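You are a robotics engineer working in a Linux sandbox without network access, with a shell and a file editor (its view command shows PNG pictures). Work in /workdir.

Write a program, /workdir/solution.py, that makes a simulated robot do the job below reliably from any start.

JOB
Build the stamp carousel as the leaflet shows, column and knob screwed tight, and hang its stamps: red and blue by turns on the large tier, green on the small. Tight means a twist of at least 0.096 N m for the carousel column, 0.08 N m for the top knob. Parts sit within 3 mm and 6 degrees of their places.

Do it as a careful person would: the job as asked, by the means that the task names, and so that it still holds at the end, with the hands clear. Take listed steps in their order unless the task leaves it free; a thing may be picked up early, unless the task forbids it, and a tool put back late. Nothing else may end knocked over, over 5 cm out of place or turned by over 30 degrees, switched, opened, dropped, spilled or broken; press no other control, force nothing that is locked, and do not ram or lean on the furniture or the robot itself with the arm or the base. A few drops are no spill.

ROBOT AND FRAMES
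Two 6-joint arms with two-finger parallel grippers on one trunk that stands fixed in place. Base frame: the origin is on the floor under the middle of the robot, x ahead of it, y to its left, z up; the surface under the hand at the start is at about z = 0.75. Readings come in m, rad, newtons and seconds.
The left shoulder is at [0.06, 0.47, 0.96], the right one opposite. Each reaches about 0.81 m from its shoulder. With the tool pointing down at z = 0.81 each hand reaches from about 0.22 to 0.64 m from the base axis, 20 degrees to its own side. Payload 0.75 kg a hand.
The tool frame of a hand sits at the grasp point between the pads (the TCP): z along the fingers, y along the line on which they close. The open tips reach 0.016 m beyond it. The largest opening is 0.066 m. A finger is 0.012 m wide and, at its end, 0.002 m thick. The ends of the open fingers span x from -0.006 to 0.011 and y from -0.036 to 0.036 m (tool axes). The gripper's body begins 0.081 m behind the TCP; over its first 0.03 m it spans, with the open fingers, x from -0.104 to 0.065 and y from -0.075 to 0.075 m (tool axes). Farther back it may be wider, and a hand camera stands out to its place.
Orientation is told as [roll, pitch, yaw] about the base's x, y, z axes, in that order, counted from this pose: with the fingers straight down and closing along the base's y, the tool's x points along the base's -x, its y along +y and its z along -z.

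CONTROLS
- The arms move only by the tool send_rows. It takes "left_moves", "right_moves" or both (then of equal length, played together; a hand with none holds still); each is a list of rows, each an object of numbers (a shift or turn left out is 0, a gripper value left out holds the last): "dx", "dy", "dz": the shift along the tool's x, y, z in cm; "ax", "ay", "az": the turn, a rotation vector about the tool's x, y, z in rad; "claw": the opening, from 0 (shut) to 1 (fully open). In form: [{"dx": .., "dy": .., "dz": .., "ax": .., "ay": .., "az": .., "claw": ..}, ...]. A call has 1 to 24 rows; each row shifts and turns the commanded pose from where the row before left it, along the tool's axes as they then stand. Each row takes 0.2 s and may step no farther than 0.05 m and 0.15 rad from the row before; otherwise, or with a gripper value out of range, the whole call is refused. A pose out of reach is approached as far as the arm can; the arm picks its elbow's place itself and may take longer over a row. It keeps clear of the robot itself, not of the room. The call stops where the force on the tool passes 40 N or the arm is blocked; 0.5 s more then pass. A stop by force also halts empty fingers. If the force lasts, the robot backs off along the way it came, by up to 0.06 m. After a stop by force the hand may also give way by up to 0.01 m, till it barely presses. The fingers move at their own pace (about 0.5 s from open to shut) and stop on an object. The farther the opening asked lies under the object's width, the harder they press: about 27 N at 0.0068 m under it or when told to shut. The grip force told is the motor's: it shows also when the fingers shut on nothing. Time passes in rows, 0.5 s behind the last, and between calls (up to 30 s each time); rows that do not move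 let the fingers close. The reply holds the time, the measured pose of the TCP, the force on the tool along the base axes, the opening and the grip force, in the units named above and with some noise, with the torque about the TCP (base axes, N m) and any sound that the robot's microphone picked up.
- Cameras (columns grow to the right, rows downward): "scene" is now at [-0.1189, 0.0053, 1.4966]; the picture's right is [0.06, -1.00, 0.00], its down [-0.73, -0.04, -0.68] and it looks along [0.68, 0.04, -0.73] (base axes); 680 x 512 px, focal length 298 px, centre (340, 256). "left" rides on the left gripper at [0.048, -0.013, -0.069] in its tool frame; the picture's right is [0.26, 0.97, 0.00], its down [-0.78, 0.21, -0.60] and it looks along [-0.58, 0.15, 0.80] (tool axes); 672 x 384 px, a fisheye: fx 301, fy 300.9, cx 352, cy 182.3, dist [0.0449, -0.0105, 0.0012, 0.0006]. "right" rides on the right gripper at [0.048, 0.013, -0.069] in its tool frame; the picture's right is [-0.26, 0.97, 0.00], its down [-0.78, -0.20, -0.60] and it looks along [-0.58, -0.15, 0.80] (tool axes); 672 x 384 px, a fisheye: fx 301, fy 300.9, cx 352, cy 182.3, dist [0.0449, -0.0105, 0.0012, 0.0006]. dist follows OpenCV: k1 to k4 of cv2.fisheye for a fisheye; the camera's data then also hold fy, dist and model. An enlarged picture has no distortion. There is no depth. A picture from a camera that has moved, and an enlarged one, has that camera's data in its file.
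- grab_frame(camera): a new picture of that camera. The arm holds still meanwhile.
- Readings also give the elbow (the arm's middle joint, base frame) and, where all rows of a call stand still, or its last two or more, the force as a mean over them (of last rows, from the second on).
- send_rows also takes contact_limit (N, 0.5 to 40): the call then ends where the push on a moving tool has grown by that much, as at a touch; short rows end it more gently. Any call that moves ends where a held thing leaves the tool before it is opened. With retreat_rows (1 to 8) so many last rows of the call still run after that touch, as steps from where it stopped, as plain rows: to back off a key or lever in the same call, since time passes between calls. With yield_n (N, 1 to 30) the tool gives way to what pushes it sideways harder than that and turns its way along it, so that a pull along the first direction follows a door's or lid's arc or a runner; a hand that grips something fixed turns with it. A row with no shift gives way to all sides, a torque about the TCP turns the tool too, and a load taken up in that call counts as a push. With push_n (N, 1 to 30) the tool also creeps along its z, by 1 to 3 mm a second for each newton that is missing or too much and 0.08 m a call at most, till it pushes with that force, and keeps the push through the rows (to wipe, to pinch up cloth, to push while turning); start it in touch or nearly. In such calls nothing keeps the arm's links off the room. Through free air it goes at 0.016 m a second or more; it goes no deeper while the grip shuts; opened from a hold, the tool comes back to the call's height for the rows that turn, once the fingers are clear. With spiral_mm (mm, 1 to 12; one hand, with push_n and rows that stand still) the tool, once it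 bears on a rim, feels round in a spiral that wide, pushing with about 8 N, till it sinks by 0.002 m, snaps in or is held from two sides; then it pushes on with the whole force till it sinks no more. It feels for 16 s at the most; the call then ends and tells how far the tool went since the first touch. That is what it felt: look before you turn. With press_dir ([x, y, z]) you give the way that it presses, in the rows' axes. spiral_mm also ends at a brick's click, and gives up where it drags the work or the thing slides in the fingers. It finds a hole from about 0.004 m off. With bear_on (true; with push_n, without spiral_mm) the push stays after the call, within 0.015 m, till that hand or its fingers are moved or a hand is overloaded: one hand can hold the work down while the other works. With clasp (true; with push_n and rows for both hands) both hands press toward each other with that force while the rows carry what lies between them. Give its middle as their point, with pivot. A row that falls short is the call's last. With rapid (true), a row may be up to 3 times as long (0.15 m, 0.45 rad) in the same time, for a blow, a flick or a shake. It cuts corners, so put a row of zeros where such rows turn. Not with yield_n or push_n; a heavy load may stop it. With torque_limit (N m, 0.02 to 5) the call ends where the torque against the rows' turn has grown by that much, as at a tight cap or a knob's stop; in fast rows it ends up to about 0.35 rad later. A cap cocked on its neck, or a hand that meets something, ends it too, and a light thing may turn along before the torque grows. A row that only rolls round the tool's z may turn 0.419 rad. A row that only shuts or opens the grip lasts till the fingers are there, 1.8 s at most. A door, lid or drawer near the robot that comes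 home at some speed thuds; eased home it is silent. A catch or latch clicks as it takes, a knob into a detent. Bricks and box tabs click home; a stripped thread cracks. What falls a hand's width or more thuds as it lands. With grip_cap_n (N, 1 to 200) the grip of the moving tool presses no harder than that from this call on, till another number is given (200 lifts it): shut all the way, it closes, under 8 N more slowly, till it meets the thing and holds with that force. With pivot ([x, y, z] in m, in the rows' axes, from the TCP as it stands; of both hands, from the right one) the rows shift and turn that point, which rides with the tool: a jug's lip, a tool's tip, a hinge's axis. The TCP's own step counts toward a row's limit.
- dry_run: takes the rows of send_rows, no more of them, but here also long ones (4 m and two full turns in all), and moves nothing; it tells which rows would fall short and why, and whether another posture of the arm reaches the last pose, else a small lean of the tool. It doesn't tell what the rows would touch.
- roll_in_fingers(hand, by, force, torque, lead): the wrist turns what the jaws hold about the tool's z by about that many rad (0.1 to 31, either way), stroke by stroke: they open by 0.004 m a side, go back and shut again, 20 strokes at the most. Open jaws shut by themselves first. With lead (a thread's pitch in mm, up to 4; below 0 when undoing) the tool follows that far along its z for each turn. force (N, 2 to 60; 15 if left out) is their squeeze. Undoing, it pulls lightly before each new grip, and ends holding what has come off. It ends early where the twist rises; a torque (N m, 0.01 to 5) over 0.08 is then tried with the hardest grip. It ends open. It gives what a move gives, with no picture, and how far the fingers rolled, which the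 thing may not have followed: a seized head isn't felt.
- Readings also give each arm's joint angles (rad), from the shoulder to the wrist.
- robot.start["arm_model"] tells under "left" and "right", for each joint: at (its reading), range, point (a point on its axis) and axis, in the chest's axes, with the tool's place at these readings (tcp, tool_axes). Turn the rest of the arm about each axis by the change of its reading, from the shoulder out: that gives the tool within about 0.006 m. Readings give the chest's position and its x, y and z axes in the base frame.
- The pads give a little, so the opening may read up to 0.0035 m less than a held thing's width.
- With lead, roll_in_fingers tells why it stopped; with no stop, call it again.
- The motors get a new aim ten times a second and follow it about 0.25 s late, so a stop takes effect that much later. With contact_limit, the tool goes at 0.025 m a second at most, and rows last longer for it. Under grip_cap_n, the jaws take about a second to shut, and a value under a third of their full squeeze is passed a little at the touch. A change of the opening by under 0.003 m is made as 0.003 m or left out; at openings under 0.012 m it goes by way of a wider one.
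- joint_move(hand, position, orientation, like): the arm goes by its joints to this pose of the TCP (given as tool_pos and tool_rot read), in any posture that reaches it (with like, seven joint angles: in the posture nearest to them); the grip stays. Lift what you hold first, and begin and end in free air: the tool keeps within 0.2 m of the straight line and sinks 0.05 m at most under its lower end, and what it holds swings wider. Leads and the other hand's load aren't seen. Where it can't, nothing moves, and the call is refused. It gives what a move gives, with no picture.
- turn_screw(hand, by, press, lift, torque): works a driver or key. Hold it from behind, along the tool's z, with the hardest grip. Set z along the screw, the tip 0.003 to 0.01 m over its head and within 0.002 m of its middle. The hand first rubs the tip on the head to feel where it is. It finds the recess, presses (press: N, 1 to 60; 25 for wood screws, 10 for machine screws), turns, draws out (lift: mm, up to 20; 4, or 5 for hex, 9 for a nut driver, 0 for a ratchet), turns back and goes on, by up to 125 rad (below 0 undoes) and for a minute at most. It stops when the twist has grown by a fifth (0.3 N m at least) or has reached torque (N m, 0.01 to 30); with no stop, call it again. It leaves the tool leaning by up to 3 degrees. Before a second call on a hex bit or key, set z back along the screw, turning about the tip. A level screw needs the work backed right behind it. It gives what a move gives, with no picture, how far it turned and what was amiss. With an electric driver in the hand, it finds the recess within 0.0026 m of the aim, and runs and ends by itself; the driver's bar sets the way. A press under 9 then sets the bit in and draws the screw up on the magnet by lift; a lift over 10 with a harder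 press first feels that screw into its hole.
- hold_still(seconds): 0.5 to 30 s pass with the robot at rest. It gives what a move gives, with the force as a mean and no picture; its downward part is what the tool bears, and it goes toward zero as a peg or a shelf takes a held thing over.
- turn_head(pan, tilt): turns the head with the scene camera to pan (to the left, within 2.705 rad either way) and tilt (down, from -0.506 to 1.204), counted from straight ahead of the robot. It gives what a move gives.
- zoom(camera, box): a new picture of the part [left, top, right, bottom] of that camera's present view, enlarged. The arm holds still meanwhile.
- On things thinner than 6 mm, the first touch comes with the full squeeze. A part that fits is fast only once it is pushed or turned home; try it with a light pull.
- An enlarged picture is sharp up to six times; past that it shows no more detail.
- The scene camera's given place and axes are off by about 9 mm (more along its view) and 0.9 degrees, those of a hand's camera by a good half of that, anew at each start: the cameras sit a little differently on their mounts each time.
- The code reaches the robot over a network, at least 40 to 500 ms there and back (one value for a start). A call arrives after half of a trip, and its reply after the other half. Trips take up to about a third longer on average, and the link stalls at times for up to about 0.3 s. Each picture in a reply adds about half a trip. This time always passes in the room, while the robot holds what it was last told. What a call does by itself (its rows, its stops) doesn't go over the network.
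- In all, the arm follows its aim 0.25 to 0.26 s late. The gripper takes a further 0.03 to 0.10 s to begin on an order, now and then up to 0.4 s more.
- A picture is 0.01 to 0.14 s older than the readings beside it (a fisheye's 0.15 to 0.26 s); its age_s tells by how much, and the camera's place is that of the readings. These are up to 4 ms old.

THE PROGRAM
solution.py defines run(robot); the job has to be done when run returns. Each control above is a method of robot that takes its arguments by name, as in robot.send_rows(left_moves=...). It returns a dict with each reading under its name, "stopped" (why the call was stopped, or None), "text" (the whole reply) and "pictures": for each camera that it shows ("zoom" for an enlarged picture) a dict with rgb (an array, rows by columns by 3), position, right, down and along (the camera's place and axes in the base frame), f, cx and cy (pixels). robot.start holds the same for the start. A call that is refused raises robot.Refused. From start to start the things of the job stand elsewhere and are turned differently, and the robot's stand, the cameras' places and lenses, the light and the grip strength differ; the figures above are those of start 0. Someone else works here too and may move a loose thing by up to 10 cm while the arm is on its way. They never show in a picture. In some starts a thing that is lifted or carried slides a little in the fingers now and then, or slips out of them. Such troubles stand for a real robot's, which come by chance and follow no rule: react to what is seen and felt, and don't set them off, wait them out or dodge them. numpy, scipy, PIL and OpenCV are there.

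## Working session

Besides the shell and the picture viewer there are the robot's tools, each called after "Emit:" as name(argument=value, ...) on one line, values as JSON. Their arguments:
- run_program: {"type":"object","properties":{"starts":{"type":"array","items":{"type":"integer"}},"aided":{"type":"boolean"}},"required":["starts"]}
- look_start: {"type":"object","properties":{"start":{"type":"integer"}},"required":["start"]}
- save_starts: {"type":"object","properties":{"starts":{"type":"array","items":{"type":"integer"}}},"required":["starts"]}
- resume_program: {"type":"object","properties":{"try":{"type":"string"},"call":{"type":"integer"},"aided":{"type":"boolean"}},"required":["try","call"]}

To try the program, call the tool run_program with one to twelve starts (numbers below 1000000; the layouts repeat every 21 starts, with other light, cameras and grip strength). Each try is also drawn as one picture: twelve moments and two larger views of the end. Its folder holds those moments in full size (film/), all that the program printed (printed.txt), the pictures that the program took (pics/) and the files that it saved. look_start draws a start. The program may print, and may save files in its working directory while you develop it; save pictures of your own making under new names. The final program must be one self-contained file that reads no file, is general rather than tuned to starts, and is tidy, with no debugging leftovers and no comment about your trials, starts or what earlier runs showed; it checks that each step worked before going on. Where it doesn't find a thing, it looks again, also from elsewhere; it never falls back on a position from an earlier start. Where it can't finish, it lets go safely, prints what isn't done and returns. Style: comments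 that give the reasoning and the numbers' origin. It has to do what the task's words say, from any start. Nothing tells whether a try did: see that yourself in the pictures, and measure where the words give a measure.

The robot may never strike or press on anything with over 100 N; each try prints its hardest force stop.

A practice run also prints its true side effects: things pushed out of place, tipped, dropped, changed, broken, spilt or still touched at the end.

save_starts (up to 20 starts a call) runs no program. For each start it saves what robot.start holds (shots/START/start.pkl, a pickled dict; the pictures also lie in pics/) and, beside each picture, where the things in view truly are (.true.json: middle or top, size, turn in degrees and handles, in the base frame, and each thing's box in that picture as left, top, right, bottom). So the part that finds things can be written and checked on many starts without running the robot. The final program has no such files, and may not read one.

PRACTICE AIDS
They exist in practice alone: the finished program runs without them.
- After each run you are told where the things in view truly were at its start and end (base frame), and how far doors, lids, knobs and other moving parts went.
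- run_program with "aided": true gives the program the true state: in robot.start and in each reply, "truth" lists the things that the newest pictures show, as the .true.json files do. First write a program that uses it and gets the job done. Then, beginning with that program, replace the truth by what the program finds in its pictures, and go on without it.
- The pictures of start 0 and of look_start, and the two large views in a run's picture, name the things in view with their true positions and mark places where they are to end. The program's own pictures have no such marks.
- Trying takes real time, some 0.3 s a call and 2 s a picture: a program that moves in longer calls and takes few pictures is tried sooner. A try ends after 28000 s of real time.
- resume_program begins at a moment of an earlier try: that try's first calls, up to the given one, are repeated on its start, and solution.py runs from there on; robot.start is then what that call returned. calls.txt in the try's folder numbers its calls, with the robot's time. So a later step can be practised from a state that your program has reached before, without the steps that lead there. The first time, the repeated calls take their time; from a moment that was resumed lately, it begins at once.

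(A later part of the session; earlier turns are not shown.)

```bash
cd /workdir && cat src/p6_arm.py src/p7_bench.py
```

```text
# --------------------------------------------------------------------------------------
# Moving an arm. The joints are soft, so a command a few mm beyond a touch presses with a few
# newtons, and the readings tell whether the hand got there.
# --------------------------------------------------------------------------------------
OPEN = 0.066
FAST, SLOW = 0.032, 0.008       # m a row, in free air and near things
# Friction holds each joint within a band round its command (rad; the shoulder's is per metre of
# reach), and shoulder and elbow sag by an angle for each metre of lever (rad/m).
FRICTION = np.array([2.3, 27, 7.5, 3.7, 4, 3]) * 1e-3
SAG = np.array([0, 53, 27, 0, 0, 0]) * 1e-3


class Trouble(Exception):
    """A step that can't be done as things stand."""


# The hand behind the fingers, as boxes in the tool frame: rail, housing and two cameras.
HAND_BOXES = np.array([((-26, -76, -115), (26, 76, -81)), ((-30, -40, -160), (30, 40, -115)),
                       ((-112, -24, -155), (-45, 24, -93)), ((26, -32, -115), (68, 32, -64))]) * MM
HAND = np.vstack([box_points(low, high, 17 * MM) for low, high in HAND_BOXES])
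FINGER_SLICES = np.array([np.interp(-np.array([16, 10, 3, -5, -13, -21, -33, -45, -57, -69]) * MM,
                                    -FINGER[:, 0], column) for column in FINGER.T]).T


def finger_points(gap):
    corners = finger_corners(gap, FINGER_SLICES)
    return np.linspace(corners, np.roll(corners, 1, axis=2), 3, endpoint=False).reshape(-1, 3)


class Arm:
    def __init__(self, robot, name):
        self.robot, self.name = robot, name
        self.side = 1 if name == "left" else -1
        self.chain = Chain(robot.start["arm_model"][name], np.array(robot.start["chest position"]))
        self.take(robot.start)
        self.lens = robot.start["pictures"][name]
        mount = inv(self.chain.tool(self.q)) @ told_camera(self.lens)
        self.model = ArmModel(self.chain, np.eye(4), mount)
        self.aim = self.q                       # the angles that the rows so far add up to
        self.calibrated = False

    def take(self, reply):
        self.reply = reply
        axes = Rotation.from_euler("xyz", reply[self.name + "_tool_rot"]).as_matrix() @ TOOL_DOWN
        self.q = self.chain.angles(pose(axes, reply[self.name + "_tool_pos"]))
        self.gap = reply[self.name + "_finger_gap"]

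    @property
    def tool(self):
        return self.model.tool(self.q)

    def body(self):
        """Forearm and hand as a few cylinders, for what they hide from the scene camera."""
        elbow, wrist, _ = self.model.joints(self.q)
        hand = Rods(np.array([(0, 0, 16, 0, 0, -20, 20), (0, 0, -20, 0, 0, -170, 42),
                              (0, -76, -98, 0, 76, -98, 30), (-112, 0, -125, -30, 0, -125, 36),
                              (30, 0, -90, 68, 0, -90, 38)]) * MM)
        return Rods.join([hand.at(self.tool), Rods([*elbow, *wrist, 0.04])])

    def levers(self, q):
        """How far the arm's weight acts from shoulder and elbow; 1 for the other joints."""
        elbow, wrist, tcp = (self.chain.links(q)[1] - self.chain.shoulder) @ heading(q[0])
        hand = 0.6 * wrist + 0.4 * tcp
        return np.array([1, 0.35 * elbow + 0.65 * hand, hand - elbow, 1, 1, 1])

    def friction(self, q):
        reach = norm((self.chain.links(q)[1][1] - self.chain.shoulder)[:2])
        return FRICTION * [1, reach + 0.05, 1, 1, 1, 1]

    def borne(self, q):
        """The command that holds the arm at these angles against its weight."""
        return q - SAG * self.levers(q)

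    def anchor(self, T):
        """Goes by the joints to a pose in the base frame, which also makes the command known."""
        rpy = Rotation.from_matrix(T[:3, :3] @ TOOL_DOWN).as_euler("xyz")
        self.take(self.robot.joint_move(hand=self.name, position=T[:3, 3].tolist(),
                                        orientation=rpy.tolist(),
                                        like=list(self.reply[self.name + "_joint angles"])))
        self.aim = self.chain.angles(T)

    def rows(self, aims):
        rows = []
        for aim in aims:
            step = twist_between(self.chain.tool(self.aim), self.chain.tool(aim))
            parts = int(max(norm(step[:3]) / 0.046, norm(step[3:]) / 0.14)) + 1
            poses = self.chain.tool(np.linspace(self.aim, aim, parts + 1))
            for D in inv(poses[:-1]) @ poses[1:]:
                values = np.r_[100 * D[:3, 3], rotvec(D[:3, :3])].tolist()
                rows.append(dict(zip(("dx", "dy", "dz", "ax", "ay", "az"), values)))
            self.aim = aim
        return rows

    def send(self, rows, **options):
        for first in range(0, len(rows), 24):
            moves = {self.name + "_moves": rows[first:first + 24]}
            self.take(self.robot.send_rows(**moves, **options))
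            note("sent", arm=self.name, aim=self.aim, q=self.q)  # dev
            if self.reply["stopped"] or "out of reach" in self.reply["text"]:
                self.aim = self.borne(self.q)
                return False
        return True

    def timed(self, path, pace):
        """A path of angles as one goal a row, so that the hand goes at that pace."""
        poses = self.chain.tool(path)
        steps = np.maximum(norm(np.diff(poses[:, :3, 3], axis=0)) / pace,
                           norm(np.diff(poses[:, :3, :3], axis=0).reshape(-1, 9)) / (5 * pace))
        clock = np.r_[0, np.cumsum(steps + 1e-6)]
        ticks = np.linspace(0, clock[-1], int(clock[-1]) + 2)[1:]
        return np.array([np.interp(ticks, clock, angle) for angle in path.T]).T

    def follow(self, *legs, gap=None, keep_pushing=False):
        """Goes along legs of (path, pace). The command leads each moving joint by its friction,
        rests at each corner, and at last falls back so that the joints don't creep on."""
        aims = []
        for path, pace in legs:
            goals = self.timed(path, pace)
            speeds = np.diff(np.vstack([path[:1], goals]), axis=0)
            lead = self.friction(goals[-1]) * np.tanh(speeds / 1e-3)
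            aims += [self.borne(goal) + ahead for goal, ahead in zip(goals, lead)]
            aims.append(aims[-1])
        rows = self.rows(aims + [aims[-1]] + [self.borne(path[-1])] * (not keep_pushing))
        if gap is not None:
            rows[0]["claw"] = gap / OPEN
        if not self.send(rows):
            raise Trouble(f"the {self.name} arm was stopped on its way")
        return self.reply

    def line(self, start, end):
        """The angles along a straight move."""
        twist = twist_between(start, end)
        shares = np.linspace(0, 1, int(max(norm(twist[:3]) / 0.008, norm(twist[3:]) / 0.05)) + 2)
        return self.model.angles(np.array([moved(start, share * twist) for share in shares]))

    def move(self, *poses, pace=SLOW, gap=None):
        """Straight moves through these poses."""
        paths = [self.line(a, b) for a, b in zip((self.tool, *poses), poses)]
        if min(self.model.ease(path).min() for path in paths) < -0.05:
            raise Trouble(f"the {self.name} arm doesn't reach")
        self.follow(*[(path, pace) for path in paths], gap=gap)

    def miss(self, T):
        """From the fingertips to where they would be at T."""
        return apply(T, ArmModel.TIPS) - apply(self.tool, ArmModel.TIPS)

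    def trim(self):
        """After a move through free air. Rows only add to the command, so small errors mount up;
        where the arm came to rest tells what the command is, but for a millimetre of friction."""
        self.aim = self.aim + 0.5 * (self.borne(self.q) - self.aim)

    def settle(self, T, aside=1.0 * MM, upright=1.5 * MM):
        """In free air: moves again till the fingertips are that close to T, for the joints come
        unstuck in jumps of a millimetre or so."""
        for _ in range(6):
            miss = self.miss(T)
            note("settle", arm=self.name, miss=miss, n=_)  # dev
            self.trim()
            if norm(miss[:2]) < aside and abs(miss[2]) < upright:
                break
            self.move(T)

    def grip(self, gap, force=200):
        """Opens the fingers to gap, or with 0 shuts them, no harder than force."""
        self.send([{"claw": gap / OPEN}] + [{"dx": 0.0}] * 2, grip_cap_n=force)

    def look(self):
        reply = self.robot.grab_frame(camera=self.name)
        picture, = reply["pictures"].values()
        self.q = self.chain.angles(told_camera(picture) @ inv(self.model.told_mount))
        view = View(picture, self.model.camera(self.q))
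        note("look", arm=self.name, camera=view.camera, tool=self.tool, q=self.q, gap=self.gap)  # dev
        return view

    def mask_fingers(self, view, tool):
        corners = finger_corners(self.gap, FINGER_SLICES)
        slabs = np.concatenate([corners[:, :-1], corners[:, 1:]], axis=2).reshape(-1, 8, 3)
        view.covered[:] = 0
        view.cover(apply(tool, slabs), 2)


# --------------------------------------------------------------------------------------
# The workplace: where the board and the parts are, and how an arm gets past them.
# --------------------------------------------------------------------------------------
PLATFORM = np.array([(-0.5, -0.7, 0.6), (0.18, 0.7, 0.833)])    # the robot's deck, base frame
RAIL = np.array([(148, -345, 0), (156, 345, 15)]) * MM
PEGS = Rods(np.array([(110, y, 0, 110, y, 12, 3.5) for y in (250, 313)]) * MM)     # on the board
# Kept clear of: the leaflet, which leans back behind the rail, and the things further back.
BACKDROP = np.array([[(175, -260, -12), (900, 260, 70)], [(188, -260, 70), (900, 260, 150)],
                     [(203, -260, 150), (900, 260, 330)], [(190, -900, -12), (900, -260, 45)],
                     [(290, -900, -12), (900, 900, 450)]]) * MM
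# The room that the finished carousel takes as it spins.
CAROUSEL = Rods(np.array([(0, 0, 0, 0, 0, 91, 88), (0, 0, 91, 0, 0, 160, 62),
                          (0, 0, 160, 0, 0, 190, 15)]) * MM)
LOOSE = spread(np.eye(3) * 0.015, np.eye(3) * 0.04)
SPECK = np.array([0.3 * MM] * 3 + [0.7e-3] * 3)     # no fit to the board is truly better than this


class Part:
    def __init__(self, kind, T, score=1.0):
        self.kind, self.pose, self.score = kind, T, score
        # While it is held, its pose in the tool frame: as it was gripped, and as last seen.
        self.grasp = self.hold = None
        self.stamps = {}                        # on a tier, what hangs in which fork
        self.slack = kind.shape in (COLUMN, KNOB)       # whether it has yet to be screwed tight

    @property
    def middle(self):
        return apply(self.pose, self.kind.middle)

    @property
    def upright(self):
        return self.pose[2, 2] > 0.9

    @property
    def solid(self):
        return self.kind.shape.solid.at(self.pose)


class Spot(Part):
    """A part as imagined somewhere, at a time when the carousel is finished."""


class Bench:
    def __init__(self, robot):
        self.robot = robot
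        self.arms = [Arm(robot, "left"), Arm(robot, "right")]
        self.loose, self.stack = [], []         # the parts that lie about, and those on the base
        self.base = np.eye(4)                   # the robot's base frame in the world
        self.stand = np.eye(4)                  # the pose of the carousel's base
        self.unseen = -1                        # the height up to which unknown things may stand
        self.lens = robot.start["pictures"]["scene"]

    @property
    def fitted(self):
        return self.stack + [stamp for part in self.stack for stamp in part.stamps.values()]

    # ---- the scene camera

    def scene(self, points=None):
        """A view from the scene camera; given points, enlarged to the box round them."""
        if points is None:
            reply = self.robot.grab_frame(camera="scene")
        else:
            whole = View(self.lens, self.base @ told_camera(self.lens))
            pixels = whole.pixels(points)
            half = np.clip(np.ptp(pixels, axis=0) / 2, 40, whole.size / 2)
            middle = np.clip((pixels.min(0) + pixels.max(0)) / 2, half, whole.size - half)
            reply = self.robot.zoom(camera="scene", box=np.r_[middle - half, middle + half].tolist())
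        picture, = reply["pictures"].values()
        view = View(picture, self.base @ told_camera(picture))
        note("look", arm="scene", camera=view.camera)  # dev
        return view

    def mask_deck(self, view, margin):
        deck = box_points(PLATFORM[0] * [0, 1, 0] + [0, 0, 0.82], PLATFORM[1] + margin * EX, 2)
        view.cover(apply(self.base, deck)[None], 1)

    def overview(self, margin):
        """Three enlarged pictures that cover the searched squares and a standing column."""
        views = [self.scene(box_points((-0.16, y - 0.19, -0.012), (0.19, y + 0.19, top), 1))
                 for y, top in ((0.28, 0.1), (-0.04, 0.07), (-0.37, 0.06))]
        for view in views:
            self.mask_deck(view, margin)
        return views

    def find_board(self):
        """Takes the board's frame for the world's."""
        view = self.scene()
        self.mask_deck(view, 0.02)
        guess = pose(t=(0.42, 0.05, 0.762))     # the table's 0.75 and the board's thickness
        twists = grid((SHIFT_X, 0.008, 24), (SHIFT_Y, 0.008, 40), (TURN_Z, 0.04, 6))
        support = np.concatenate([scan(BOARD, guess, view, some, 0.008)
                                  for some in np.array_split(twists, 12)])
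        fit = max((align(BOARD, moved(guess, twists[k]), [view], LOOSE, 0.02)
                   for k in peaks(support, twists[:, :2], 0.03, 5)), key=merit)
        self.base = inv(fit.pose)
        fit = align(BOARD, np.eye(4), self.overview(0.02), LOOSE, 0.008)
        note("board", score=fit.score, base=inv(fit.pose) @ self.base)  # dev
        if fit.score < 0.7:
            raise Trouble("the board with the base isn't to be seen")
        self.base = inv(fit.pose) @ self.base
        for arm in self.arms:
            arm.model.base = self.base

    # ---- keeping clear

    def obstacles(self, *but):
        stands = [(*arm.chain.shoulder[:2], 0.8, *arm.chain.shoulder[:2], 1.0, 0.075)
                  for arm in self.arms]
        parts = [part.solid for part in self.loose + self.fitted if part not in but]
        if any(isinstance(part, Spot) for part in but):
            parts.append(CAROUSEL.at(self.stand))
        return Rods.join([BASE.solid.at(self.stand), PEGS, Rods(stands).at(self.base)] + parts)

    def room(self, points, obstacles):
        """How far each point is from the things that stand up from the board and the table."""
        gaps = [box_distance(points, box) for box in (RAIL, *BACKDROP)]
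        gaps.append(points[..., 2] - self.unseen)
        gaps.append(box_distance(apply(inv(self.base), points), PLATFORM))
        gaps.append(obstacles.near(points, 0.06).distance(points))
        return np.min(gaps, axis=0)

    @staticmethod
    def height(points):
        """How far each point is from the board and the table."""
        return np.minimum(box_distance(points, BOARD_BOX), points[..., 2] - BOARD_BOX[0, 2])

    def clearance(self, arm, q, gap, obstacles, load=Rods([])):
        """For each set of angles, the least room round the arm and its load (tool frame). Over the
        board and the table, whose height is well known, 2 mm count as much as 10 mm elsewhere."""
        tools, joints = arm.model.tool(q), arm.model.joints(q)
        own = np.vstack([HAND, finger_points(gap), *load.corners(6), *load.spines(4)])
        links = np.hstack([np.linspace(joints[:, 0], joints[:, 1], 8, axis=1),
                           apply(tools, np.array([(0, 0, -0.17)]))])
        # A thin rod would pass between these points, so its own are tried against the solids.
        thin = Rods(obstacles.rows[(obstacles.radius < 5 * MM) & (obstacles.length > 0.05)])
        rod = np.vstack([*thin.spines(12), thin.rows[:, 3:6] + 10 * MM * thin.axis])
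        least = []
        for T, link in zip(tools, links):
            points, local = apply(T, own), apply(inv(T), rod)
            body = np.r_[box_distance(local[:, None], HAND_BOXES.swapaxes(0, 1)).ravel(),
                         load.distance(local), 1]
            least.append(min(self.room(points, obstacles).min(), 5 * self.height(points).min(),
                             self.room(link, obstacles).min() - 0.035, body.min() - 2 * MM))
        return np.array(least)

    def travel(self, arm, goal, obstacles, gap=None, load=Rods([]), margin=0.012):
        """To a pose in free air: up, across and down; the way across may bow to either side. A
        load goes as low as there is room, so that it has not far to fall if it slips out. An
        empty hand stays over the height of a stamp, in case one has been moved."""
        start = arm.tool
        width = arm.gap if gap is None else max(gap, arm.gap)

        def room(path):
            return self.clearance(arm, path, width, obstacles, load).min()

        ends = [room(arm.model.angles(T)[None]) for T in (start, goal)]
        aside = unit(np.cross(goal[:3, 3] - start[:3, 3], EZ))
        lowest = max(min(start[2, 3], goal[2, 3]), -1 if len(load.rows) else STAMP.height + 0.025)
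        for wanted in (margin, margin / 3):
            least = np.minimum(ends, wanted) - 2 * MM
            for level in lowest + np.arange(0, 0.3, 0.02):
                up, down = (self.raised(arm, T, level) for T in (start, goal))
                if room(up) < least[0] or room(down) < least[1]:
                    break
                middle = (up[-1] + down[-1]) / 2
                share = np.linspace(0, 1, int(np.abs(up[-1] - down[-1]).max() / 0.025) + 6)[:, None]
                for bow in (0, 0.05, -0.05, 0.11, -0.11):
                    bulge = arm.model.angles(shifted(arm.model.tool(middle), bow * aside)) - middle
                    across = up[-1] + share * (down[-1] - up[-1]) + 4 * share * (1 - share) * bulge
                    if arm.model.ease(across).min() > min(0, arm.model.ease(up[-1])) - 0.01 and (
                            room(across) > np.clip(room(across[[0, -1]]) - MM, 0, wanted - 2 * MM)):
                        arm.follow(*[(path, FAST) for path in (up, across, down[::-1])
                                     if np.ptp(path, axis=0).any()], gap=gap)
                        return arm.trim()
        raise Trouble(f"the {arm.name} arm finds no way")

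    def withdraw(self, arm):
        """Draws the open hand straight away from what it has held, till it has room."""
        start, obstacles = arm.tool, self.obstacles()
        x, _, z = start[:3, :3].T
        best = -np.inf, None
        for way in (EZ, -z, unit(EZ - z), unit(x * [1, 1, 0]), unit(-x * [1, 1, 0])):
            path = arm.line(start, shifted(start, 0.14 * way))
            path = path[np.minimum.accumulate(np.r_[True, arm.model.ease(path[1:]) > 0])]
            rooms = self.clearance(arm, path, arm.gap, obstacles)
            last = np.minimum(rooms, 0.014).argmax()
            worth = min(rooms[last], 0.014) + 5 * (rooms[:last + 1].min() - rooms[0]) - 1e-4 * last
            best = max(best, (worth, path[:last + 1]), key=lambda found: found[0])
        if len(best[1]) > 1:
            arm.follow((best[1], 2 * SLOW))

    @staticmethod
    def raised(arm, T, level):
        """The angles along a rise from T to a level, as far as the arm reaches."""
        if level <= T[2, 3]:
            return arm.model.angles(T)[None]
        path = arm.line(T, shifted(T, (level - T[2, 3]) * EZ))
        good = np.r_[True, arm.model.ease(path[1:]) > 0]
        return path[np.minimum.accumulate(good)]

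    @staticmethod
    def parking(arm):
        """Beside the arm's own shoulder, out of the scene camera's way (base frame)."""
        return pose(tool_axes(arm.side * 0.5, 0), arm.chain.shoulder + (0.17, arm.side * 0.17, 0.12))

    def park(self, arm):
        self.travel(arm, self.base @ self.parking(arm), self.obstacles(), margin=0.025)

    # ---- calibrating an arm

    def viewpoints(self, arm, count):
        """Poses well clear of everything from which the hand camera sees the mat between the
        fingers, as unlike one another in their joint angles as can be."""
        shoulder = apply(self.base, arm.chain.shoulder)
        places = [np.array([x, arm.side * y, z]) for x in (-0.13, -0.06, 0.01)
                  for y in (-0.06, 0.03, 0.12, 0.21, 0.3) for z in (0.15, 0.21, 0.27)]
        poses = np.array([pose(tool_axes(bearing(place - shoulder) + yaw, lean), place)
                          for place in places for yaw in (-1.3, -0.65, 0, 0.65, 1.3)
                          for lean in (-0.15, 0.2, 0.55)])
        q = arm.model.angles(poses)
        q = q[arm.model.ease(q) > 0.12]
        view = View(arm.lens, arm.model.mount())
        arm.mask_fingers(view, np.eye(4))
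        mat = box_points((-0.075, -0.075, 0), (0.075, 0.075, 0), 0.03)
        q = q[view.frames(view.pixels(apply(inv(arm.model.tool(q)), mat))).mean(1) > 0.7]
        q = q[self.clearance(arm, q, OPEN, self.obstacles()) > 0.05]
        chosen = [arm.model.tool(q)[:, 2, 3].argmax()]
        while len(chosen) < count:
            chosen.append(norm((q[:, None] - q[chosen]) * [2, 2, 2, 1, 1, 1]).min(1).argmax())
        return q[chosen]

    @staticmethod
    def sight_fingers(arm, view):
        """Measures where the fingertips are before the hand camera."""
        fingers = finger_shape(arm.gap)
        freedom = spread(np.eye(3) * 6 * MM)
        twists = grid(*[(way, 2 * MM, 6) for way in (SHIFT_X, SHIFT_Y, SHIFT_Z)])
        support = scan(fingers, arm.tool, view, twists, 2 * MM)
        fit = max((align(fingers, moved(arm.tool, twists[k]), [view], freedom, 2 * MM)
                   for k in peaks(support, twists, 4 * MM, 4)), key=merit)
        show("fingers", view, fingers, fit)  # dev
        if fit.score > 0.6:
            arm.model.tips_seen.append(apply(inv(view.camera) @ fit.pose, ArmModel.TIPS))
        return fit.pose

    def sight_board(self, arm):
        """Measures the hand camera's pose by the board's edges and refits the arm's model."""
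        view = arm.look()
        arm.mask_fingers(view, self.sight_fingers(arm, view))
        starts = [np.zeros(6)]
        if len(arm.model.sightings) < 4:        # until then it may be off by 7 degrees
            twists = grid(*[(way, 0.016, 8) for way in (TURN_X, TURN_Y, TURN_Z)])
            support = scan(BOARD, np.eye(4), view, twists, 0.016 * norm(view.eye), view.eye)
            starts += list(twists[peaks(support, twists, 0.035, 4)])
        fit = max((align(BOARD, moved(np.eye(4), twist, view.eye), [view], LOOSE,
                         0.05 * norm(view.eye), view.eye) for twist in starts),
                  key=lambda fit: fit.score * np.sqrt(fit.seen))
        show("board", view, BOARD, fit)  # dev
        if fit.score > 0.6 and arm.model.tips_seen:
            doubt = LOOSE @ inv(fit.information) @ LOOSE.T + np.diag(SPECK ** 2)
            arm.model.sightings.append((arm.q, inv(fit.pose) @ view.camera,
                                        inv(np.linalg.cholesky(doubt))))
            return arm.model.fit()
        return np.zeros(0)

    def calibrate(self, arm):
        agreeing = 0
        for q in self.viewpoints(arm, 16):
            if self.clearance(arm, q[None], OPEN, self.obstacles())[0] > 0.03:
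                self.travel(arm, arm.model.tool(q), self.obstacles(), margin=0.04)
                misses = self.sight_board(arm)
                agreeing = max(agreeing, (misses < 2.5).sum())
                note("calibration", arm=arm.name, misses=misses, errors=arm.model.errors)  # dev
            if agreeing >= 9:
                arm.calibrated = True
                return
        raise Trouble(f"the {arm.name} hand camera doesn't make out the board")
```

```bash
cd /workdir && cat src/p8_handling.py
```

```text
# --------------------------------------------------------------------------------------
# Handling. A part is held across its axis; the tool's lean against that axis is chosen so that
# it suits both where the part is and where it is going.
# --------------------------------------------------------------------------------------
PAD = np.array([1.5, 0, 11]) * MM       # between the pads, 5 mm behind the fingertips
SPIN = np.pi / 12
SPINS = pose(turn(np.arange(24)[:, None] * EZ * SPIN))
LEANS = np.radians([0, 10, 20, 30, 36, 42, 50, 60, 72, -10, -20, -35, -50, -60, 90, -90])
WIDE, LOOSE_GRIP = 14 * MM, 10 * MM     # what the fingers open by, to take a part and to leave it
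Plan = namedtuple("Plan", "cost part arm lean hold")
NO_PLAN = Plan(np.inf, None, None, None, None)


def hold_with(lean, grip):
    """The pose in the tool frame of a part that is gripped with this lean at this height."""
    return pose(tool_axes(0, lean).T, PAD) @ pose(t=-grip * EZ)


def lifted(T, *heights):
    return shifted(T, np.array(heights)[:, None] * EZ)


def nearest_spin(T, goal):
    """The pose with goal's origin and axis that takes the least turning from T."""
    return pose(turn(swing(T[:3, 2], goal[:3, 2])) @ T[:3, :3], goal[:3, 3])


def cheapest(plans):
    return min([NO_PLAN, *plans], key=lambda plan: plan.cost)


class Hands(Bench):
    def __init__(self, robot):
        super().__init__(robot)
        self.busy = None                        # the arm that is out; the other one is parked
        self.tried = []                         # the plans begun since the last success
        self.lost_at = np.zeros(3)              # where a part that is missing was last

    def use(self, arm):
        if self.busy not in (None, arm):
            self.park(self.busy)
        self.busy = arm

    # ---- planning

    @staticmethod
    def strain(arm, runs):
        """For runs of tool poses, a cost that grows toward the ends of the arm's reach and with
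        the turning of its wrist; infinite where the fingers don't close level."""
        q = arm.model.angles(runs)
        ease = arm.model.ease(q).min(-1)
        cost = 0.1 / (np.abs(ease) + 0.03) + 0.1 * (q[:, 0, 3] ** 2 + 0.5 * q[:, 0, 5] ** 2)
        smooth = np.abs(np.diff(q, axis=1)).max((1, 2), initial=0) < 1
        return np.where((ease > 0.03) & smooth & (np.abs(runs[:, 0, 2, 1]) < 0.1), cost, np.inf)

    def best_run(self, arm, runs, gap, obstacles):
        """The cost and the index of the best of some runs of tool poses."""
        strains = self.strain(arm, runs)
        best = np.inf, 0
        for k in np.argsort(strains):
            if strains[k] + 0.25 >= best[0]:
                break
            room = self.clearance(arm, arm.model.angles(runs[k]), gap, obstacles).min()
            if room > 2 * MM:
                best = min(best, (strains[k] + 4 * MM / min(room, 0.015), k))
        return best

    def approach(self, arm, part, hold, *but):
        """The cost of gripping a resting part in this hold, and the tool's poses from the grip
        up to where the fingertips are over the part."""
        kind, poses = part.kind, part.pose @ SPINS
        if kind.twin_ends and not part.upright:
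            poses = np.vstack([poses, poses @ pose(turn(np.pi * EX), 2 * kind.middle)])
        tools = poses @ inv(hold)
        tips = apply(tools, finger_corners(kind.width)[:, 0].reshape(-1, 3))[..., 2].min(1)
        rise = np.clip(ground(part.middle) + 2 * MM - tips, 0, 4 * MM)
        over = part.solid.corners()[..., 2].max() + 0.014 - tips
        runs = shifted(tools[:, None], np.linspace(rise, over, 3, axis=1)[..., None] * EZ)
        cost, k = self.best_run(arm, runs, kind.width + WIDE, self.obstacles(part, *but))
        return cost, runs[k]

    def way_in(self, kind, arm, hold):
        """The cost of bringing a part to its place in this hold, and the tool's poses for it."""
        raise NotImplementedError

    def suits(self, kind):
        """What each arm and lean costs at the place of a kind's next part."""
        return lru_cache(None)(lambda arm, lean: self.way_in(kind, arm, hold_with(lean, kind.grip))[0])

    def plan(self, part, suits, *but):
        """The best arm and hold for a part. One that has just gone wrong costs more."""
        kind, best = part.kind, NO_PLAN
        for lean in sorted(LEANS, key=lambda lean: abs(lean - kind.lean)):
            hold = hold_with(lean, kind.grip)
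            for arm in self.arms:
                cost = 2 * (lean - kind.lean) ** 2 + 0.5 * self.tried.count((kind, arm, lean))
                cost += suits(arm, lean) if cost < best.cost else np.inf
                cost += self.approach(arm, part, hold, *but)[0] if cost < best.cost else np.inf
                best = cheapest([best, Plan(cost, part, arm, lean, hold)])
        return best

    def free_spots(self, part):
        """The part, imagined at places on the board that have room for it: standing, and lying
        in eight ways at the roomiest three."""
        spots = np.array([(x, y, 0) for x in range(-95, 111, 20) for y in range(-310, 311, 20)]) * MM
        obstacles = Rods.join([self.obstacles(part), CAROUSEL.at(self.stand)])
        room = np.min([self.room(spots + z * EZ, obstacles) for z in (0.005, 0.04, 0.07)], axis=0)
        room = np.minimum(room - part.kind.shape.radius - 0.012, 0.04)
        spots = spots[peaks(room * (1 - norm(spots - part.middle)), spots, 0.06, 18)]
        return ([Spot(part.kind, pose(t=spot)) for spot in spots],
                [Spot(part.kind, pose(t=spot) @ spin @ rest)
                 for rest in part.kind.rests[1:] for spot in spots[:3] for spin in SPINS[::3]])

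    def relocate(self, part, limit=np.inf):
        """Sets a part down where the way on from there costs least, and less than the limit. If it
        lies so that it can't be stood up, it is laid round. Tells whether there was such a place."""
        kind, suits = part.kind, self.suits(part.kind)
        for spots in self.free_spots(part)[:1 if part.upright else 2]:
            costs = [self.plan(there, suits, part).cost for there in spots]
            for k in np.argsort(costs)[:np.less(costs, limit).sum()]:
                def placing(arm, lean, there=spots[k]):
                    return self.approach(arm, there, hold_with(lean, kind.grip), part)[0]

                plan = self.plan(part, placing)
                if plan.cost < np.inf:
                    note("say", text=f"relocating {kind.name} to {(spots[k].middle * 1e3).round()} with {plan.arm.name} lean {plan.lean:.2f} cost {plan.cost:.1f} later {costs[k]:.1f}")  # dev
                    self.pick(plan)
                    self.set_down(plan.arm, part, [spots[k], *spots])
                    return True
        return False

    def prepare(self, kind):
        """A plan for taking the handiest part of a kind to its place. If there is none, such a part
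        is first put elsewhere, or else one that is in its way."""
        for _ in range(4):
            parts, suits = [part for part in self.loose if part.kind is kind], self.suits(kind)
            if not parts:
                raise Trouble(f"no {kind.name} is to be found")
            plan = cheapest(self.plan(part, suits) for part in parts)
            note("plan", name=kind.name, cost=plan.cost, arm=plan.arm and plan.arm.name, hold=plan.hold)  # dev
            if plan.cost < np.inf:
                return plan
            near = sorted(self.loose, key=lambda other: other.solid.distance(parts[0].middle))
            if not any(self.relocate(part) for part in parts + near[1:3]):
                break
        raise Trouble(f"neither hand gets at the {kind.name}")

    def make_room(self):
        """Moves the small parts that the tiers would put out of easy reach."""
        for part in [part for part in self.loose if part.upright and part.kind.shape.radius < 0.02]:
            suits = self.suits(part.kind)
            now = self.plan(part, suits).cost
            later = self.plan(Spot(part.kind, part.pose), suits, part).cost
            if later > now + 1.5:
                self.relocate(part, later - 1)

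    # ---- looking from close by

    def screened(self, view, *but):
        """The view, with the known parts but these as things that hide others."""
        parts = [part for part in self.loose + self.fitted if part not in but]
        view.screens = Rods.join([part.kind.shape.core.at(part.pose) for part in parts])
        return view

    @staticmethod
    def close_up(arm):
        view = arm.look()
        view.fingers = Fingers(arm.tool, arm.gap)
        return view

    def lose(self, part, why):
        """Strikes a part off, so that it is looked for anew."""
        for parts in (self.loose, self.stack):
            if part in parts:
                parts.remove(part)
        self.lost_at = part.middle
        raise Trouble(f"the {part.kind.name} {why}")

    def find_resting(self, part, view):
        """Refits a part that is about where it was."""
        shape = part.kind.shape
        turns = [0.1 * EZ] if shape.period or not part.upright else []
        fit = locate(shape, part.pose, self.screened(view, part),
                     spread([4 * MM * EX, 4 * MM * EY, 0.3 * MM * EZ], turns), part.middle)
        show("resting " + part.kind.name, view, shape, fit)  # dev
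        note("resting", name=part.kind.name, was=part.pose, now=fit.pose, score=fit.score, seen=fit.seen)  # dev
        if fit.score < SEEN or fit.seen < 0.2 or not part.kind.colours(view, fit.pose):
            self.lose(part, "isn't where it was")
        part.pose = fit.pose

    def find_held(self, arm, part, view, fresh=False):
        """Measures how a part sits in the fingers. One picture hardly tells its distance, so the
        fit leans on what is likely: freshly gripped, it is at the height where it stood; later it
        can only have slid down or swung about the pads. A free fit has to do clearly better."""
        kind, tool = part.kind, arm.tool
        T, pad, y = tool @ part.grasp, apply(tool, PAD), tool[:3, 1]
        axis, across = T[:3, 2], np.cross(y, T[:3, 2])
        self.screened(view, part)

        def fit(start, aside, along, tilt, swinging):
            turns = [tilt * across, swinging * y] + [0.05 * axis] * (kind.shape.period > 0)
            return locate(kind.shape, start, view,
                          spread([aside * MM * across, 0.5 * MM * y, along * MM * axis], turns), pad)

        likely = fit(T, 1, 0.4, 0.01, 0.03) if fresh else fit(T, 0.2, 2, 0.004, 0.03)
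        slides = np.arange(0, max(kind.shape.height - apply(inv(T), pad)[2], 0) + 4 * MM, 12 * MM)
        starts = [shifted(T, -slide * axis) for slide in slides]
        if likely.score < 0.65:                 # it may have swung down, even till it hangs plumb
            plumb = swing(axis, unit(EZ - y[2] * y))
            starts += [moved(T, np.r_[0, 0, 0, share * plumb], pad)
                       for share in np.linspace(0, 1, int(norm(plumb) / 0.25) + 1)[1:]]
        free = max((fit(start, 1.5, 3, 0.03, 0.08) for start in starts), key=merit)
        best = free if merit(free) > merit(likely) + 0.08 else likely
        show("held " + kind.name, view, kind.shape, best)  # dev
        note("held", name=kind.name + " SLID" * (best is free), was=part.hold, now=inv(tool) @ best.pose, score=best.score, seen=best.seen, other=free.score)  # dev
        if best.score < SEEN or arm.gap < 3 * MM:
            raise Trouble(f"the {kind.name} isn't to be seen in the fingers")
        part.hold, part.pose = inv(tool) @ best.pose, best.pose
        if fresh or best is free:
            part.grasp = part.hold

    # ---- picking and carrying

    def pick(self, plan):
        arm, part, kind = plan.arm, plan.part, plan.part.kind
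        self.use(arm)
        self.tried.append((kind, arm, plan.lean))
        run = self.approach(arm, part, plan.hold)[1]
        self.travel(arm, run[-1], self.obstacles(), gap=kind.width + WIDE)
        before = part.pose
        self.find_resting(part, self.close_up(arm))
        if part.upright:
            run = shifted(run, part.pose[:3, 3] - before[:3, 3])
        else:
            run = part.pose @ inv(before) @ run
            if (run[0] @ plan.hold)[:3, 2] @ part.pose[:3, 2] < 0:
                part.pose = part.pose @ pose(turn(np.pi * EX), 2 * kind.middle)
        arm.move(run[-1], run[0])
        arm.settle(run[0])
        self.clasp(arm, part, kind.width)
        part.hold = inv(arm.tool) @ part.pose
        part.hold[1, 3] -= apply(part.hold, kind.grip * EZ)[1]
        part.grasp = part.hold
        note("gripped", name=kind.name, gap=arm.gap, miss=arm.miss(run[0]), hold=part.hold)  # dev
        arm.move(shifted(arm.tool, 0.02 * EZ))
        self.find_held(arm, part, self.close_up(arm), fresh=True)

    def clasp(self, arm, part, width):
        """Shuts the fingers on a part where it is that wide. The pads give by up to 3.5 mm."""
        arm.grip(0)
        if not -5 * MM < arm.gap - width < 3 * MM:
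            note("say", text=f"missed with gap {arm.gap * 1e3:.1f}")  # dev
            arm.grip(width + WIDE)
            self.lose(part, "wasn't between the fingers")

    def carry(self, arm, part, tool):
        self.travel(arm, tool, self.obstacles(part), load=part.kind.shape.solid.at(part.hold))
        part.pose = arm.tool @ part.hold

    @staticmethod
    def let_go(arm, part):
        arm.grip(part.kind.width + LOOSE_GRIP)
        part.pose, part.hold = arm.tool @ part.hold, None

    def set_down(self, arm, part, spots):
        """Puts a held part at the first of these spots that its hold allows."""
        hold = hold_with(np.arctan2(-part.hold[0, 2], -part.hold[2, 2]), part.kind.grip)
        for there in spots:
            cost, run = self.approach(arm, there, hold, part)
            if cost < np.inf:
                break
        else:
            raise Trouble(f"the {part.kind.name} can't be put down")
        axes = nearest_spin(run[0] @ part.hold, run[0] @ hold)[:3, :3]
        goal = pose(axes, there.middle - axes @ part.kind.middle)
        self.carry(arm, part, shifted(goal, 0.025 * EZ) @ inv(part.hold))
        self.find_held(arm, part, self.close_up(arm))
        goal = nearest_spin(part.pose, goal)
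        arm.move(goal @ inv(part.hold))
        self.let_go(arm, part)
        part.pose = goal
        self.withdraw(arm)
```

```bash
cd /workdir && cat src/p9_job.py
```

```text
# --------------------------------------------------------------------------------------
# The carousel's stack. Heights are over the board, from the parts' own sizes.
# --------------------------------------------------------------------------------------
BOSS, STUD_TIP = 27 * MM, 35 * MM
SHOULDER, ROD_TIP = BOSS + 140.6 * MM, BOSS + COLUMN.height
# The leaflet's steps 2 to 8: each part, the tip that it goes over, and the height of its foot.
Step = namedtuple("Step", "kind tip seat")
STACK = [Step(KINDS["column"], STUD_TIP, BOSS),
         *[Step(KINDS[name], ROD_TIP, seat * MM) for name, seat in (
             ("bush", 60), ("large tier", 70), ("sleeve", 89), ("small tier", 139), ("bush", 156))],
         Step(KINDS["knob"], ROD_TIP, SHOULDER)]
HOVER = 22 * MM         # a part comes in this high over a tip, in case it has slid on the way
ENTRY = 3 * MM          # a part goes this far over a threaded tip before the thread catches
PITCH = {COLUMN: 1.25 * MM, KNOB: 1.0 * MM}     # M8 and M6, by the threads' thickness


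class Builder(Hands):
    def on_axis(self, *heights):
        return lifted(self.stand, *heights)

    def stack_up(self, part, height):
        """Takes a loose part to be on the stand now."""
        self.loose.remove(part)
        self.stack.append(part)
        part.pose = nearest_spin(part.pose, self.on_axis(height)[0])

    def move_stand(self, T):
        T = pose(t=T[:3, 3] * [1, 1, 0])
        for part in self.fitted:
            part.pose = T @ inv(self.stand) @ part.pose
        self.stand = T

    def fit_stand(self, view, doubt, *screens):
        """Fits the base's place, known to within about doubt, by the round pieces on it."""
        rounds, screens = [BASE], list(screens)
        for part in self.fitted:
            for piece in part.kind.shape.pieces:
                if isinstance(piece, Lathe) and part in self.stack:
                    rounds.append(Placed(piece, inv(self.stand) @ part.pose))
                else:
                    screens.append(piece.solid.at(part.pose))
        view.screens = Rods.join(screens)
        fit = locate(Shape(*rounds), self.stand, view,
                     spread([doubt * EX, doubt * EY, 0.5 * MM * EZ]), self.stand[:3, 3])
        show("stack", view, Shape(*rounds), fit)  # dev
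        note("stack", now=fit.pose, score=fit.score, seen=fit.seen)  # dev
        return fit

    def sight_stand(self, view, *screens):
        """The base is loose and creeps over the mat, so it is found anew in each close-up. In the
        same picture as a held part, the camera's own error drops out. A held tier hides it."""
        fit = self.fit_stand(view, 2.5 * MM, *screens)
        if fit.seen > 0.12:
            if fit.score < SEEN:
                raise Trouble("the carousel isn't as it was")
            self.move_stand(fit.pose)

    def sight_seat(self, part, view):
        """Whether a part is where it belongs on the stand. That also tells how it is turned."""
        shape = part.kind.shape
        fit = locate(shape, part.pose, self.screened(view, part),
                     spread([0.5 * MM * EX, 0.5 * MM * EY, 2 * MM * EZ],
                            [shape.period / 4.5 * EZ] * (shape.period > 0)), part.middle)
        show("seated " + part.kind.name, view, shape, fit)  # dev
        note("resting", name=part.kind.name, was=part.pose, now=fit.pose, score=fit.score, seen=fit.seen)  # dev
        seated = fit.score > SEEN and norm((fit.pose - part.pose)[:3, 3]) < 4 * MM
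        if seated:
            part.pose = nearest_spin(fit.pose, part.pose)
        return seated

    def check_seat(self, arm, part):
        view = self.close_up(arm)
        self.sight_stand(view)
        if not self.sight_seat(part, view):
            self.lose(part, "isn't on its seat")

    # ---- putting a part over the stud or the rod

    def descents(self, hold, step, last):
        """Runs of tool poses, one for each way of facing the stand, from hovering to a height."""
        return self.on_axis(*np.linspace(step.tip + HOVER, last, 4)) @ SPINS[:, None] @ inv(hold)

    def way_in(self, kind, arm, hold):
        step = next(step for step in STACK[len(self.stack):] if step.kind is kind)
        own = [part for part in self.loose if part.kind is kind]
        if kind.shape in PITCH:
            return self.stroke(arm, hold, step, self.obstacles(*own))
        # A ring is let go 2 mm early, for the fingertips stand out below a bush.
        runs = self.descents(hold, step, step.seat + 2 * MM)
        cost, k = self.best_run(arm, runs, kind.width + LOOSE_GRIP,
                                self.obstacles(*self.stack[1:][-1:], *own))
        return cost, runs[k]

    def line_up(self, arm, part, tip, start, aside=np.zeros(3)):
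        """Brings a held part 4 mm over a tip, by way of the tool pose start; tells the tool's pose."""
        self.carry(arm, part, start)
        for height in (10 * MM, 4 * MM):
            view = self.close_up(arm)
            self.find_held(arm, part, view)
            self.sight_stand(view, part.solid)
            tool = nearest_spin(part.pose, shifted(self.stand, (tip + height) * EZ + aside)) @ inv(part.hold)
            arm.move(tool)
            arm.trim()
        arm.settle(tool, aside=0.7 * MM)
        return tool

    @staticmethod
    def sink(arm, tool, depth):
        """Lowers the tool from a pose by 4 mm at a time, and tells whether it got down. Where it
        stays behind, the ring has caught on a rim. It then bears on it with a few newtons, and is
        drawn to and fro across the middle, each time another way and farther, till it drops."""
        for drop in np.linspace(0, depth, int(depth / (4 * MM)) + 2)[1:]:
            T = shifted(tool, -drop * EZ)
            arm.move(T)
            for n, reach in enumerate(np.array([1.5, 2.5, 3.5, 4.5, 0]) * MM):
                note("sink", drop=drop, miss=arm.miss(T), radius=reach)  # dev
                if arm.miss(T)[2] > -2.5 * MM:
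                    break
                if not reach:
                    return False
                star = [shifted(T, side * reach * heading(a + n / 2))
                        for a in np.arange(3) * 2 * np.pi / 3 for side in (1, -1)]
                arm.follow((arm.model.angles(np.array([T, *star, T])), SLOW / 5))
        return True

    def thread(self, step):
        """Puts a bush, a tier or the sleeve over the rod and lowers it to its seat."""
        plan = self.prepare(step.kind)
        arm, part = plan.arm, plan.part
        self.pick(plan)
        top = self.line_up(arm, part, step.tip, self.way_in(step.kind, arm, plan.hold)[1][0])
        foot = (top @ part.hold)[2, 3]
        if not self.sink(arm, top, foot - SHOULDER + 8 * MM):
            arm.move(shifted(top, HOVER * EZ))
            raise Trouble(f"the {step.kind.name} doesn't go over the rod")
        arm.move(shifted(top, (step.seat + 2 * MM - foot) * EZ))
        where(arm, part, "lowered")  # dev
        self.let_go(arm, part)
        self.stack_up(part, step.seat)
        self.withdraw(arm)
        self.check_seat(arm, part)

    # ---- screwing

    def stroke(self, arm, hold, step, obstacles):
        """The longest clockwise turn about the stand, up to half a turn, that an arm can make
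        with this hold: its cost, the tool's poses down to where it begins, and its angle."""
        runs = self.descents(hold, step, step.seat)
        strains = self.strain(arm, runs)
        q = arm.model.angles(runs[:, -1])
        for k in np.flatnonzero(strains < np.inf):
            if self.clearance(arm, q[k, None], step.kind.width + LOOSE_GRIP, obstacles)[0] < 2 * MM:
                strains[k] = np.inf
        best = np.inf, None, 0
        for first in np.flatnonzero(strains < np.inf):
            for steps in range(1, 13):
                k = first - steps
                if strains[k] == np.inf or np.abs(q[k] - q[k + 1]).max() > 0.7:
                    break
                cost = 3 / (steps * SPIN) + strains[np.arange(k, first + 1)].max()
                best = min(best, (cost, runs[first], steps * SPIN), key=lambda found: found[0])
        return best

    def sweep(self, arm, start, first, last, pace=FAST):
        """Turns the tool clockwise about the stand between two angles from the pose start, and
        tells the torque about the stand that the arm then reads against that turn."""
        angles = np.linspace(first, last, int(abs(last - first) / 0.05) + 2)
        poses = np.array([moved(start, -angle * TURN_Z, self.stand[:3, 3]) for angle in angles])
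        reply = arm.follow((arm.model.angles(poses), pace), keep_pushing=last > first)
        lever = arm.tool[:3, 3] - self.stand[:3, 3]
        return (reply[arm.name + "_ft_torque"] + np.cross(lever, reply[arm.name + "_force"]))[2]

    def catch_thread(self, step):
        """Presses the column or the knob on its thread and gives it the first turn. It has caught
        if it then holds the hand back from rising by 5 mm. The tip's chamfer guides it from about
        1.3 mm off, so further tries are that far aside, and then twice that."""
        plan = self.prepare(step.kind)
        arm, part = plan.arm, plan.part
        self.pick(plan)
        _, run, angle = self.way_in(step.kind, arm, plan.hold)
        for n, aside in enumerate(np.array([0, 0, 1, 1, 1, 1, 2, 2, 2]) * 1.3 * MM):
            top = self.line_up(arm, part, step.tip, run[0], aside * heading(2.4 * n))
            down = shifted(top, (step.tip - ENTRY - 1.5 * MM - (top @ part.hold)[2, 3]) * EZ)
            arm.move(down, pace=SLOW / 3)
            self.sweep(arm, down, 0, min(angle, np.pi / 2))
            where(arm, part, "first stroke")  # dev
            down = arm.tool
            arm.move(shifted(down, 5 * MM * EZ))
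            where(arm, part, "pulled")  # dev
            if arm.miss(down)[2] > -2.5 * MM:
                arm.move(down)
                self.let_go(arm, part)
                self.stack_up(part, step.tip - ENTRY)
                return self.check_seat(arm, part)
            arm.move(shifted(down, HOVER * EZ))
        raise Trouble(f"the {step.kind.name} doesn't catch on its thread")

    def turn_down(self, part, step):
        """Screws a part down stroke by stroke. The fingers slip on the column's rod at 0.04 N m, too
        little to be felt, so its turns are counted. On the knob they slip at about 0.19 N m; it is
        tight when two strokes in a row end with 0.1 N m more than the arm's own friction."""
        kind, obstacles = step.kind, self.obstacles(part)
        holds = [hold_with(lean, kind.grip) for lean in LEANS if 0 <= lean < 1]
        (cost, run, angle), arm, hold = min(
            ((self.stroke(arm, hold, step, obstacles), arm, hold) for arm in self.arms for hold in holds),
            key=lambda found: found[0][0] + 0.3 * (found[1] is not self.busy))
        if cost == np.inf:
            raise Trouble(f"neither hand can turn the {kind.name}")
        note("say", text=f"turning {kind.name} with {arm.name} lean {np.arctan2(-hold[0, 2], -hold[2, 2]):.2f} angle {angle:.2f} cost {cost:.2f}")  # dev
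        self.use(arm)
        arm.grip(min(kind.width + 0.03, OPEN))
        self.travel(arm, run[0], self.obstacles(), gap=min(kind.width + 0.03, OPEN))

        def swing_back():
            self.sight_stand(self.close_up(arm))
            start = nearest_spin(run[-1] @ hold, part.pose) @ inv(hold)
            self.sweep(arm, start, angle, 0)
            return start

        self.sight_stand(self.close_up(arm))
        start = nearest_spin(run[-1] @ hold, part.pose) @ inv(hold)
        arm.move(start)
        idle, torques = [], []
        for _ in range(3 if kind.shape is KNOB else 0):
            idle.append(self.sweep(arm, start, 0, angle))
            start = swing_back()
        lead = PITCH[kind.shape] * angle / (2 * np.pi)
        strokes = (step.tip - ENTRY - step.seat) / lead * (1.6 if kind.shape is KNOB else 1)
        for n in range(int(strokes) + 1):
            start = swing_back() if n else start
            arm.settle(start)
            self.clasp(arm, part, kind.width)
            torques.append(self.sweep(arm, start, 0, angle))
            note("say", text=f"stroke {n * angle:.1f} torque {torques[-1]:.2f} idle {np.round(idle, 2)} gap {arm.gap * 1e3:.1f} miss {(arm.miss(moved(start, -angle * TURN_Z, self.stand[:3, 3])) * 1e3).round(1)} {arm.reply['text'].split('heard')[1:]}")  # dev
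            arm.grip(kind.width + LOOSE_GRIP)
            part.pose[2, 3] = max(part.pose[2, 3] - lead, step.seat)
            if idle and n and min(torques[-2:]) > np.mean(idle) + 0.1:
                part.slack = False
                break
        part.pose[2, 3] = step.seat
        self.check_seat(arm, part)
        self.withdraw(arm)

    def tighten(self, column):
        """Tightens the column by its hexagon, the tool leaning so far that the hand stays clear of
        the rod. It goes by small turns, each of which adds about 0.04 N m, till two in a row read
        0.17 N m more than the arm's own friction; such a reading is off by 0.06 N m at the most."""
        ticks, gap = np.arange(10) * 0.065, 0.038
        for _ in range(8):
            grips = [column.pose @ spin @ inv(hold_with(lean, 22 * MM))
                     for spin in SPINS[2::4] for lean in (0.74, 0.88)]
            runs = np.array([[T @ pose(t=-0.04 * EZ)]
                             + [moved(T, -angle * TURN_Z, self.stand[:3, 3]) for angle in ticks[::3]]
                             for T in grips])
            for arm in sorted(self.arms, key=lambda arm: arm is not self.busy):
                cost, k = self.best_run(arm, runs, gap, self.obstacles())
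                if cost < np.inf:
                    break
            else:
                raise Trouble("neither hand gets at the column's hexagon")
            self.use(arm)
            self.travel(arm, runs[k, 0], self.obstacles(), gap=gap)
            before = column.pose
            self.check_seat(arm, column)
            turned = wrap(bearing(column.pose[:3, 0]) - bearing(before[:3, 0]), COLUMN.period)
            start = moved(runs[k, 1], np.r_[(column.pose - before)[:3, 3], turned * EZ], before[:3, 3])
            arm.move(start)
            arm.trim()
            idle = [self.sweep(arm, start, a, b, SLOW) for a, b in zip(ticks[::3], ticks[3::3])]
            self.sweep(arm, start, ticks[-1], 0)
            arm.settle(start)
            self.clasp(arm, column, 23 * MM)
            twists = []
            for a, b in zip(ticks, ticks[1:]):
                twists.append(self.sweep(arm, start, a, b, SLOW) - np.mean(idle))
                if len(twists) > 1 and min(twists[-2:]) > 0.17:
                    column.slack = False
                    break
            note("say", text=f"hex gap {arm.gap * 1e3:.1f} idle {np.round(idle, 2)} twists {np.round(twists, 2)}")  # dev
            arm.grip(gap)
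            arm.move(arm.tool @ pose(t=-0.04 * EZ))
            self.check_seat(arm, column)
            if not column.slack:
                return

    def build(self):
        """Does the next of the leaflet's steps 2 to 8, or finishes the last."""
        if self.stack and self.stack[-1].slack:
            part = self.stack[-1]
            self.turn_down(part, STACK[len(self.stack) - 1])
            if part.kind.shape is COLUMN:
                self.tighten(part)
            if part.slack:
                raise Trouble(f"the {part.kind.name} doesn't come tight")
        else:
            step = STACK[len(self.stack)]
            if step.kind.shape in (COLUMN, LARGE_TIER):
                self.make_room()
            (self.catch_thread if step.kind.shape in PITCH else self.thread)(step)
        peek(self, 0.02, 0.19, 0.07)  # dev
```

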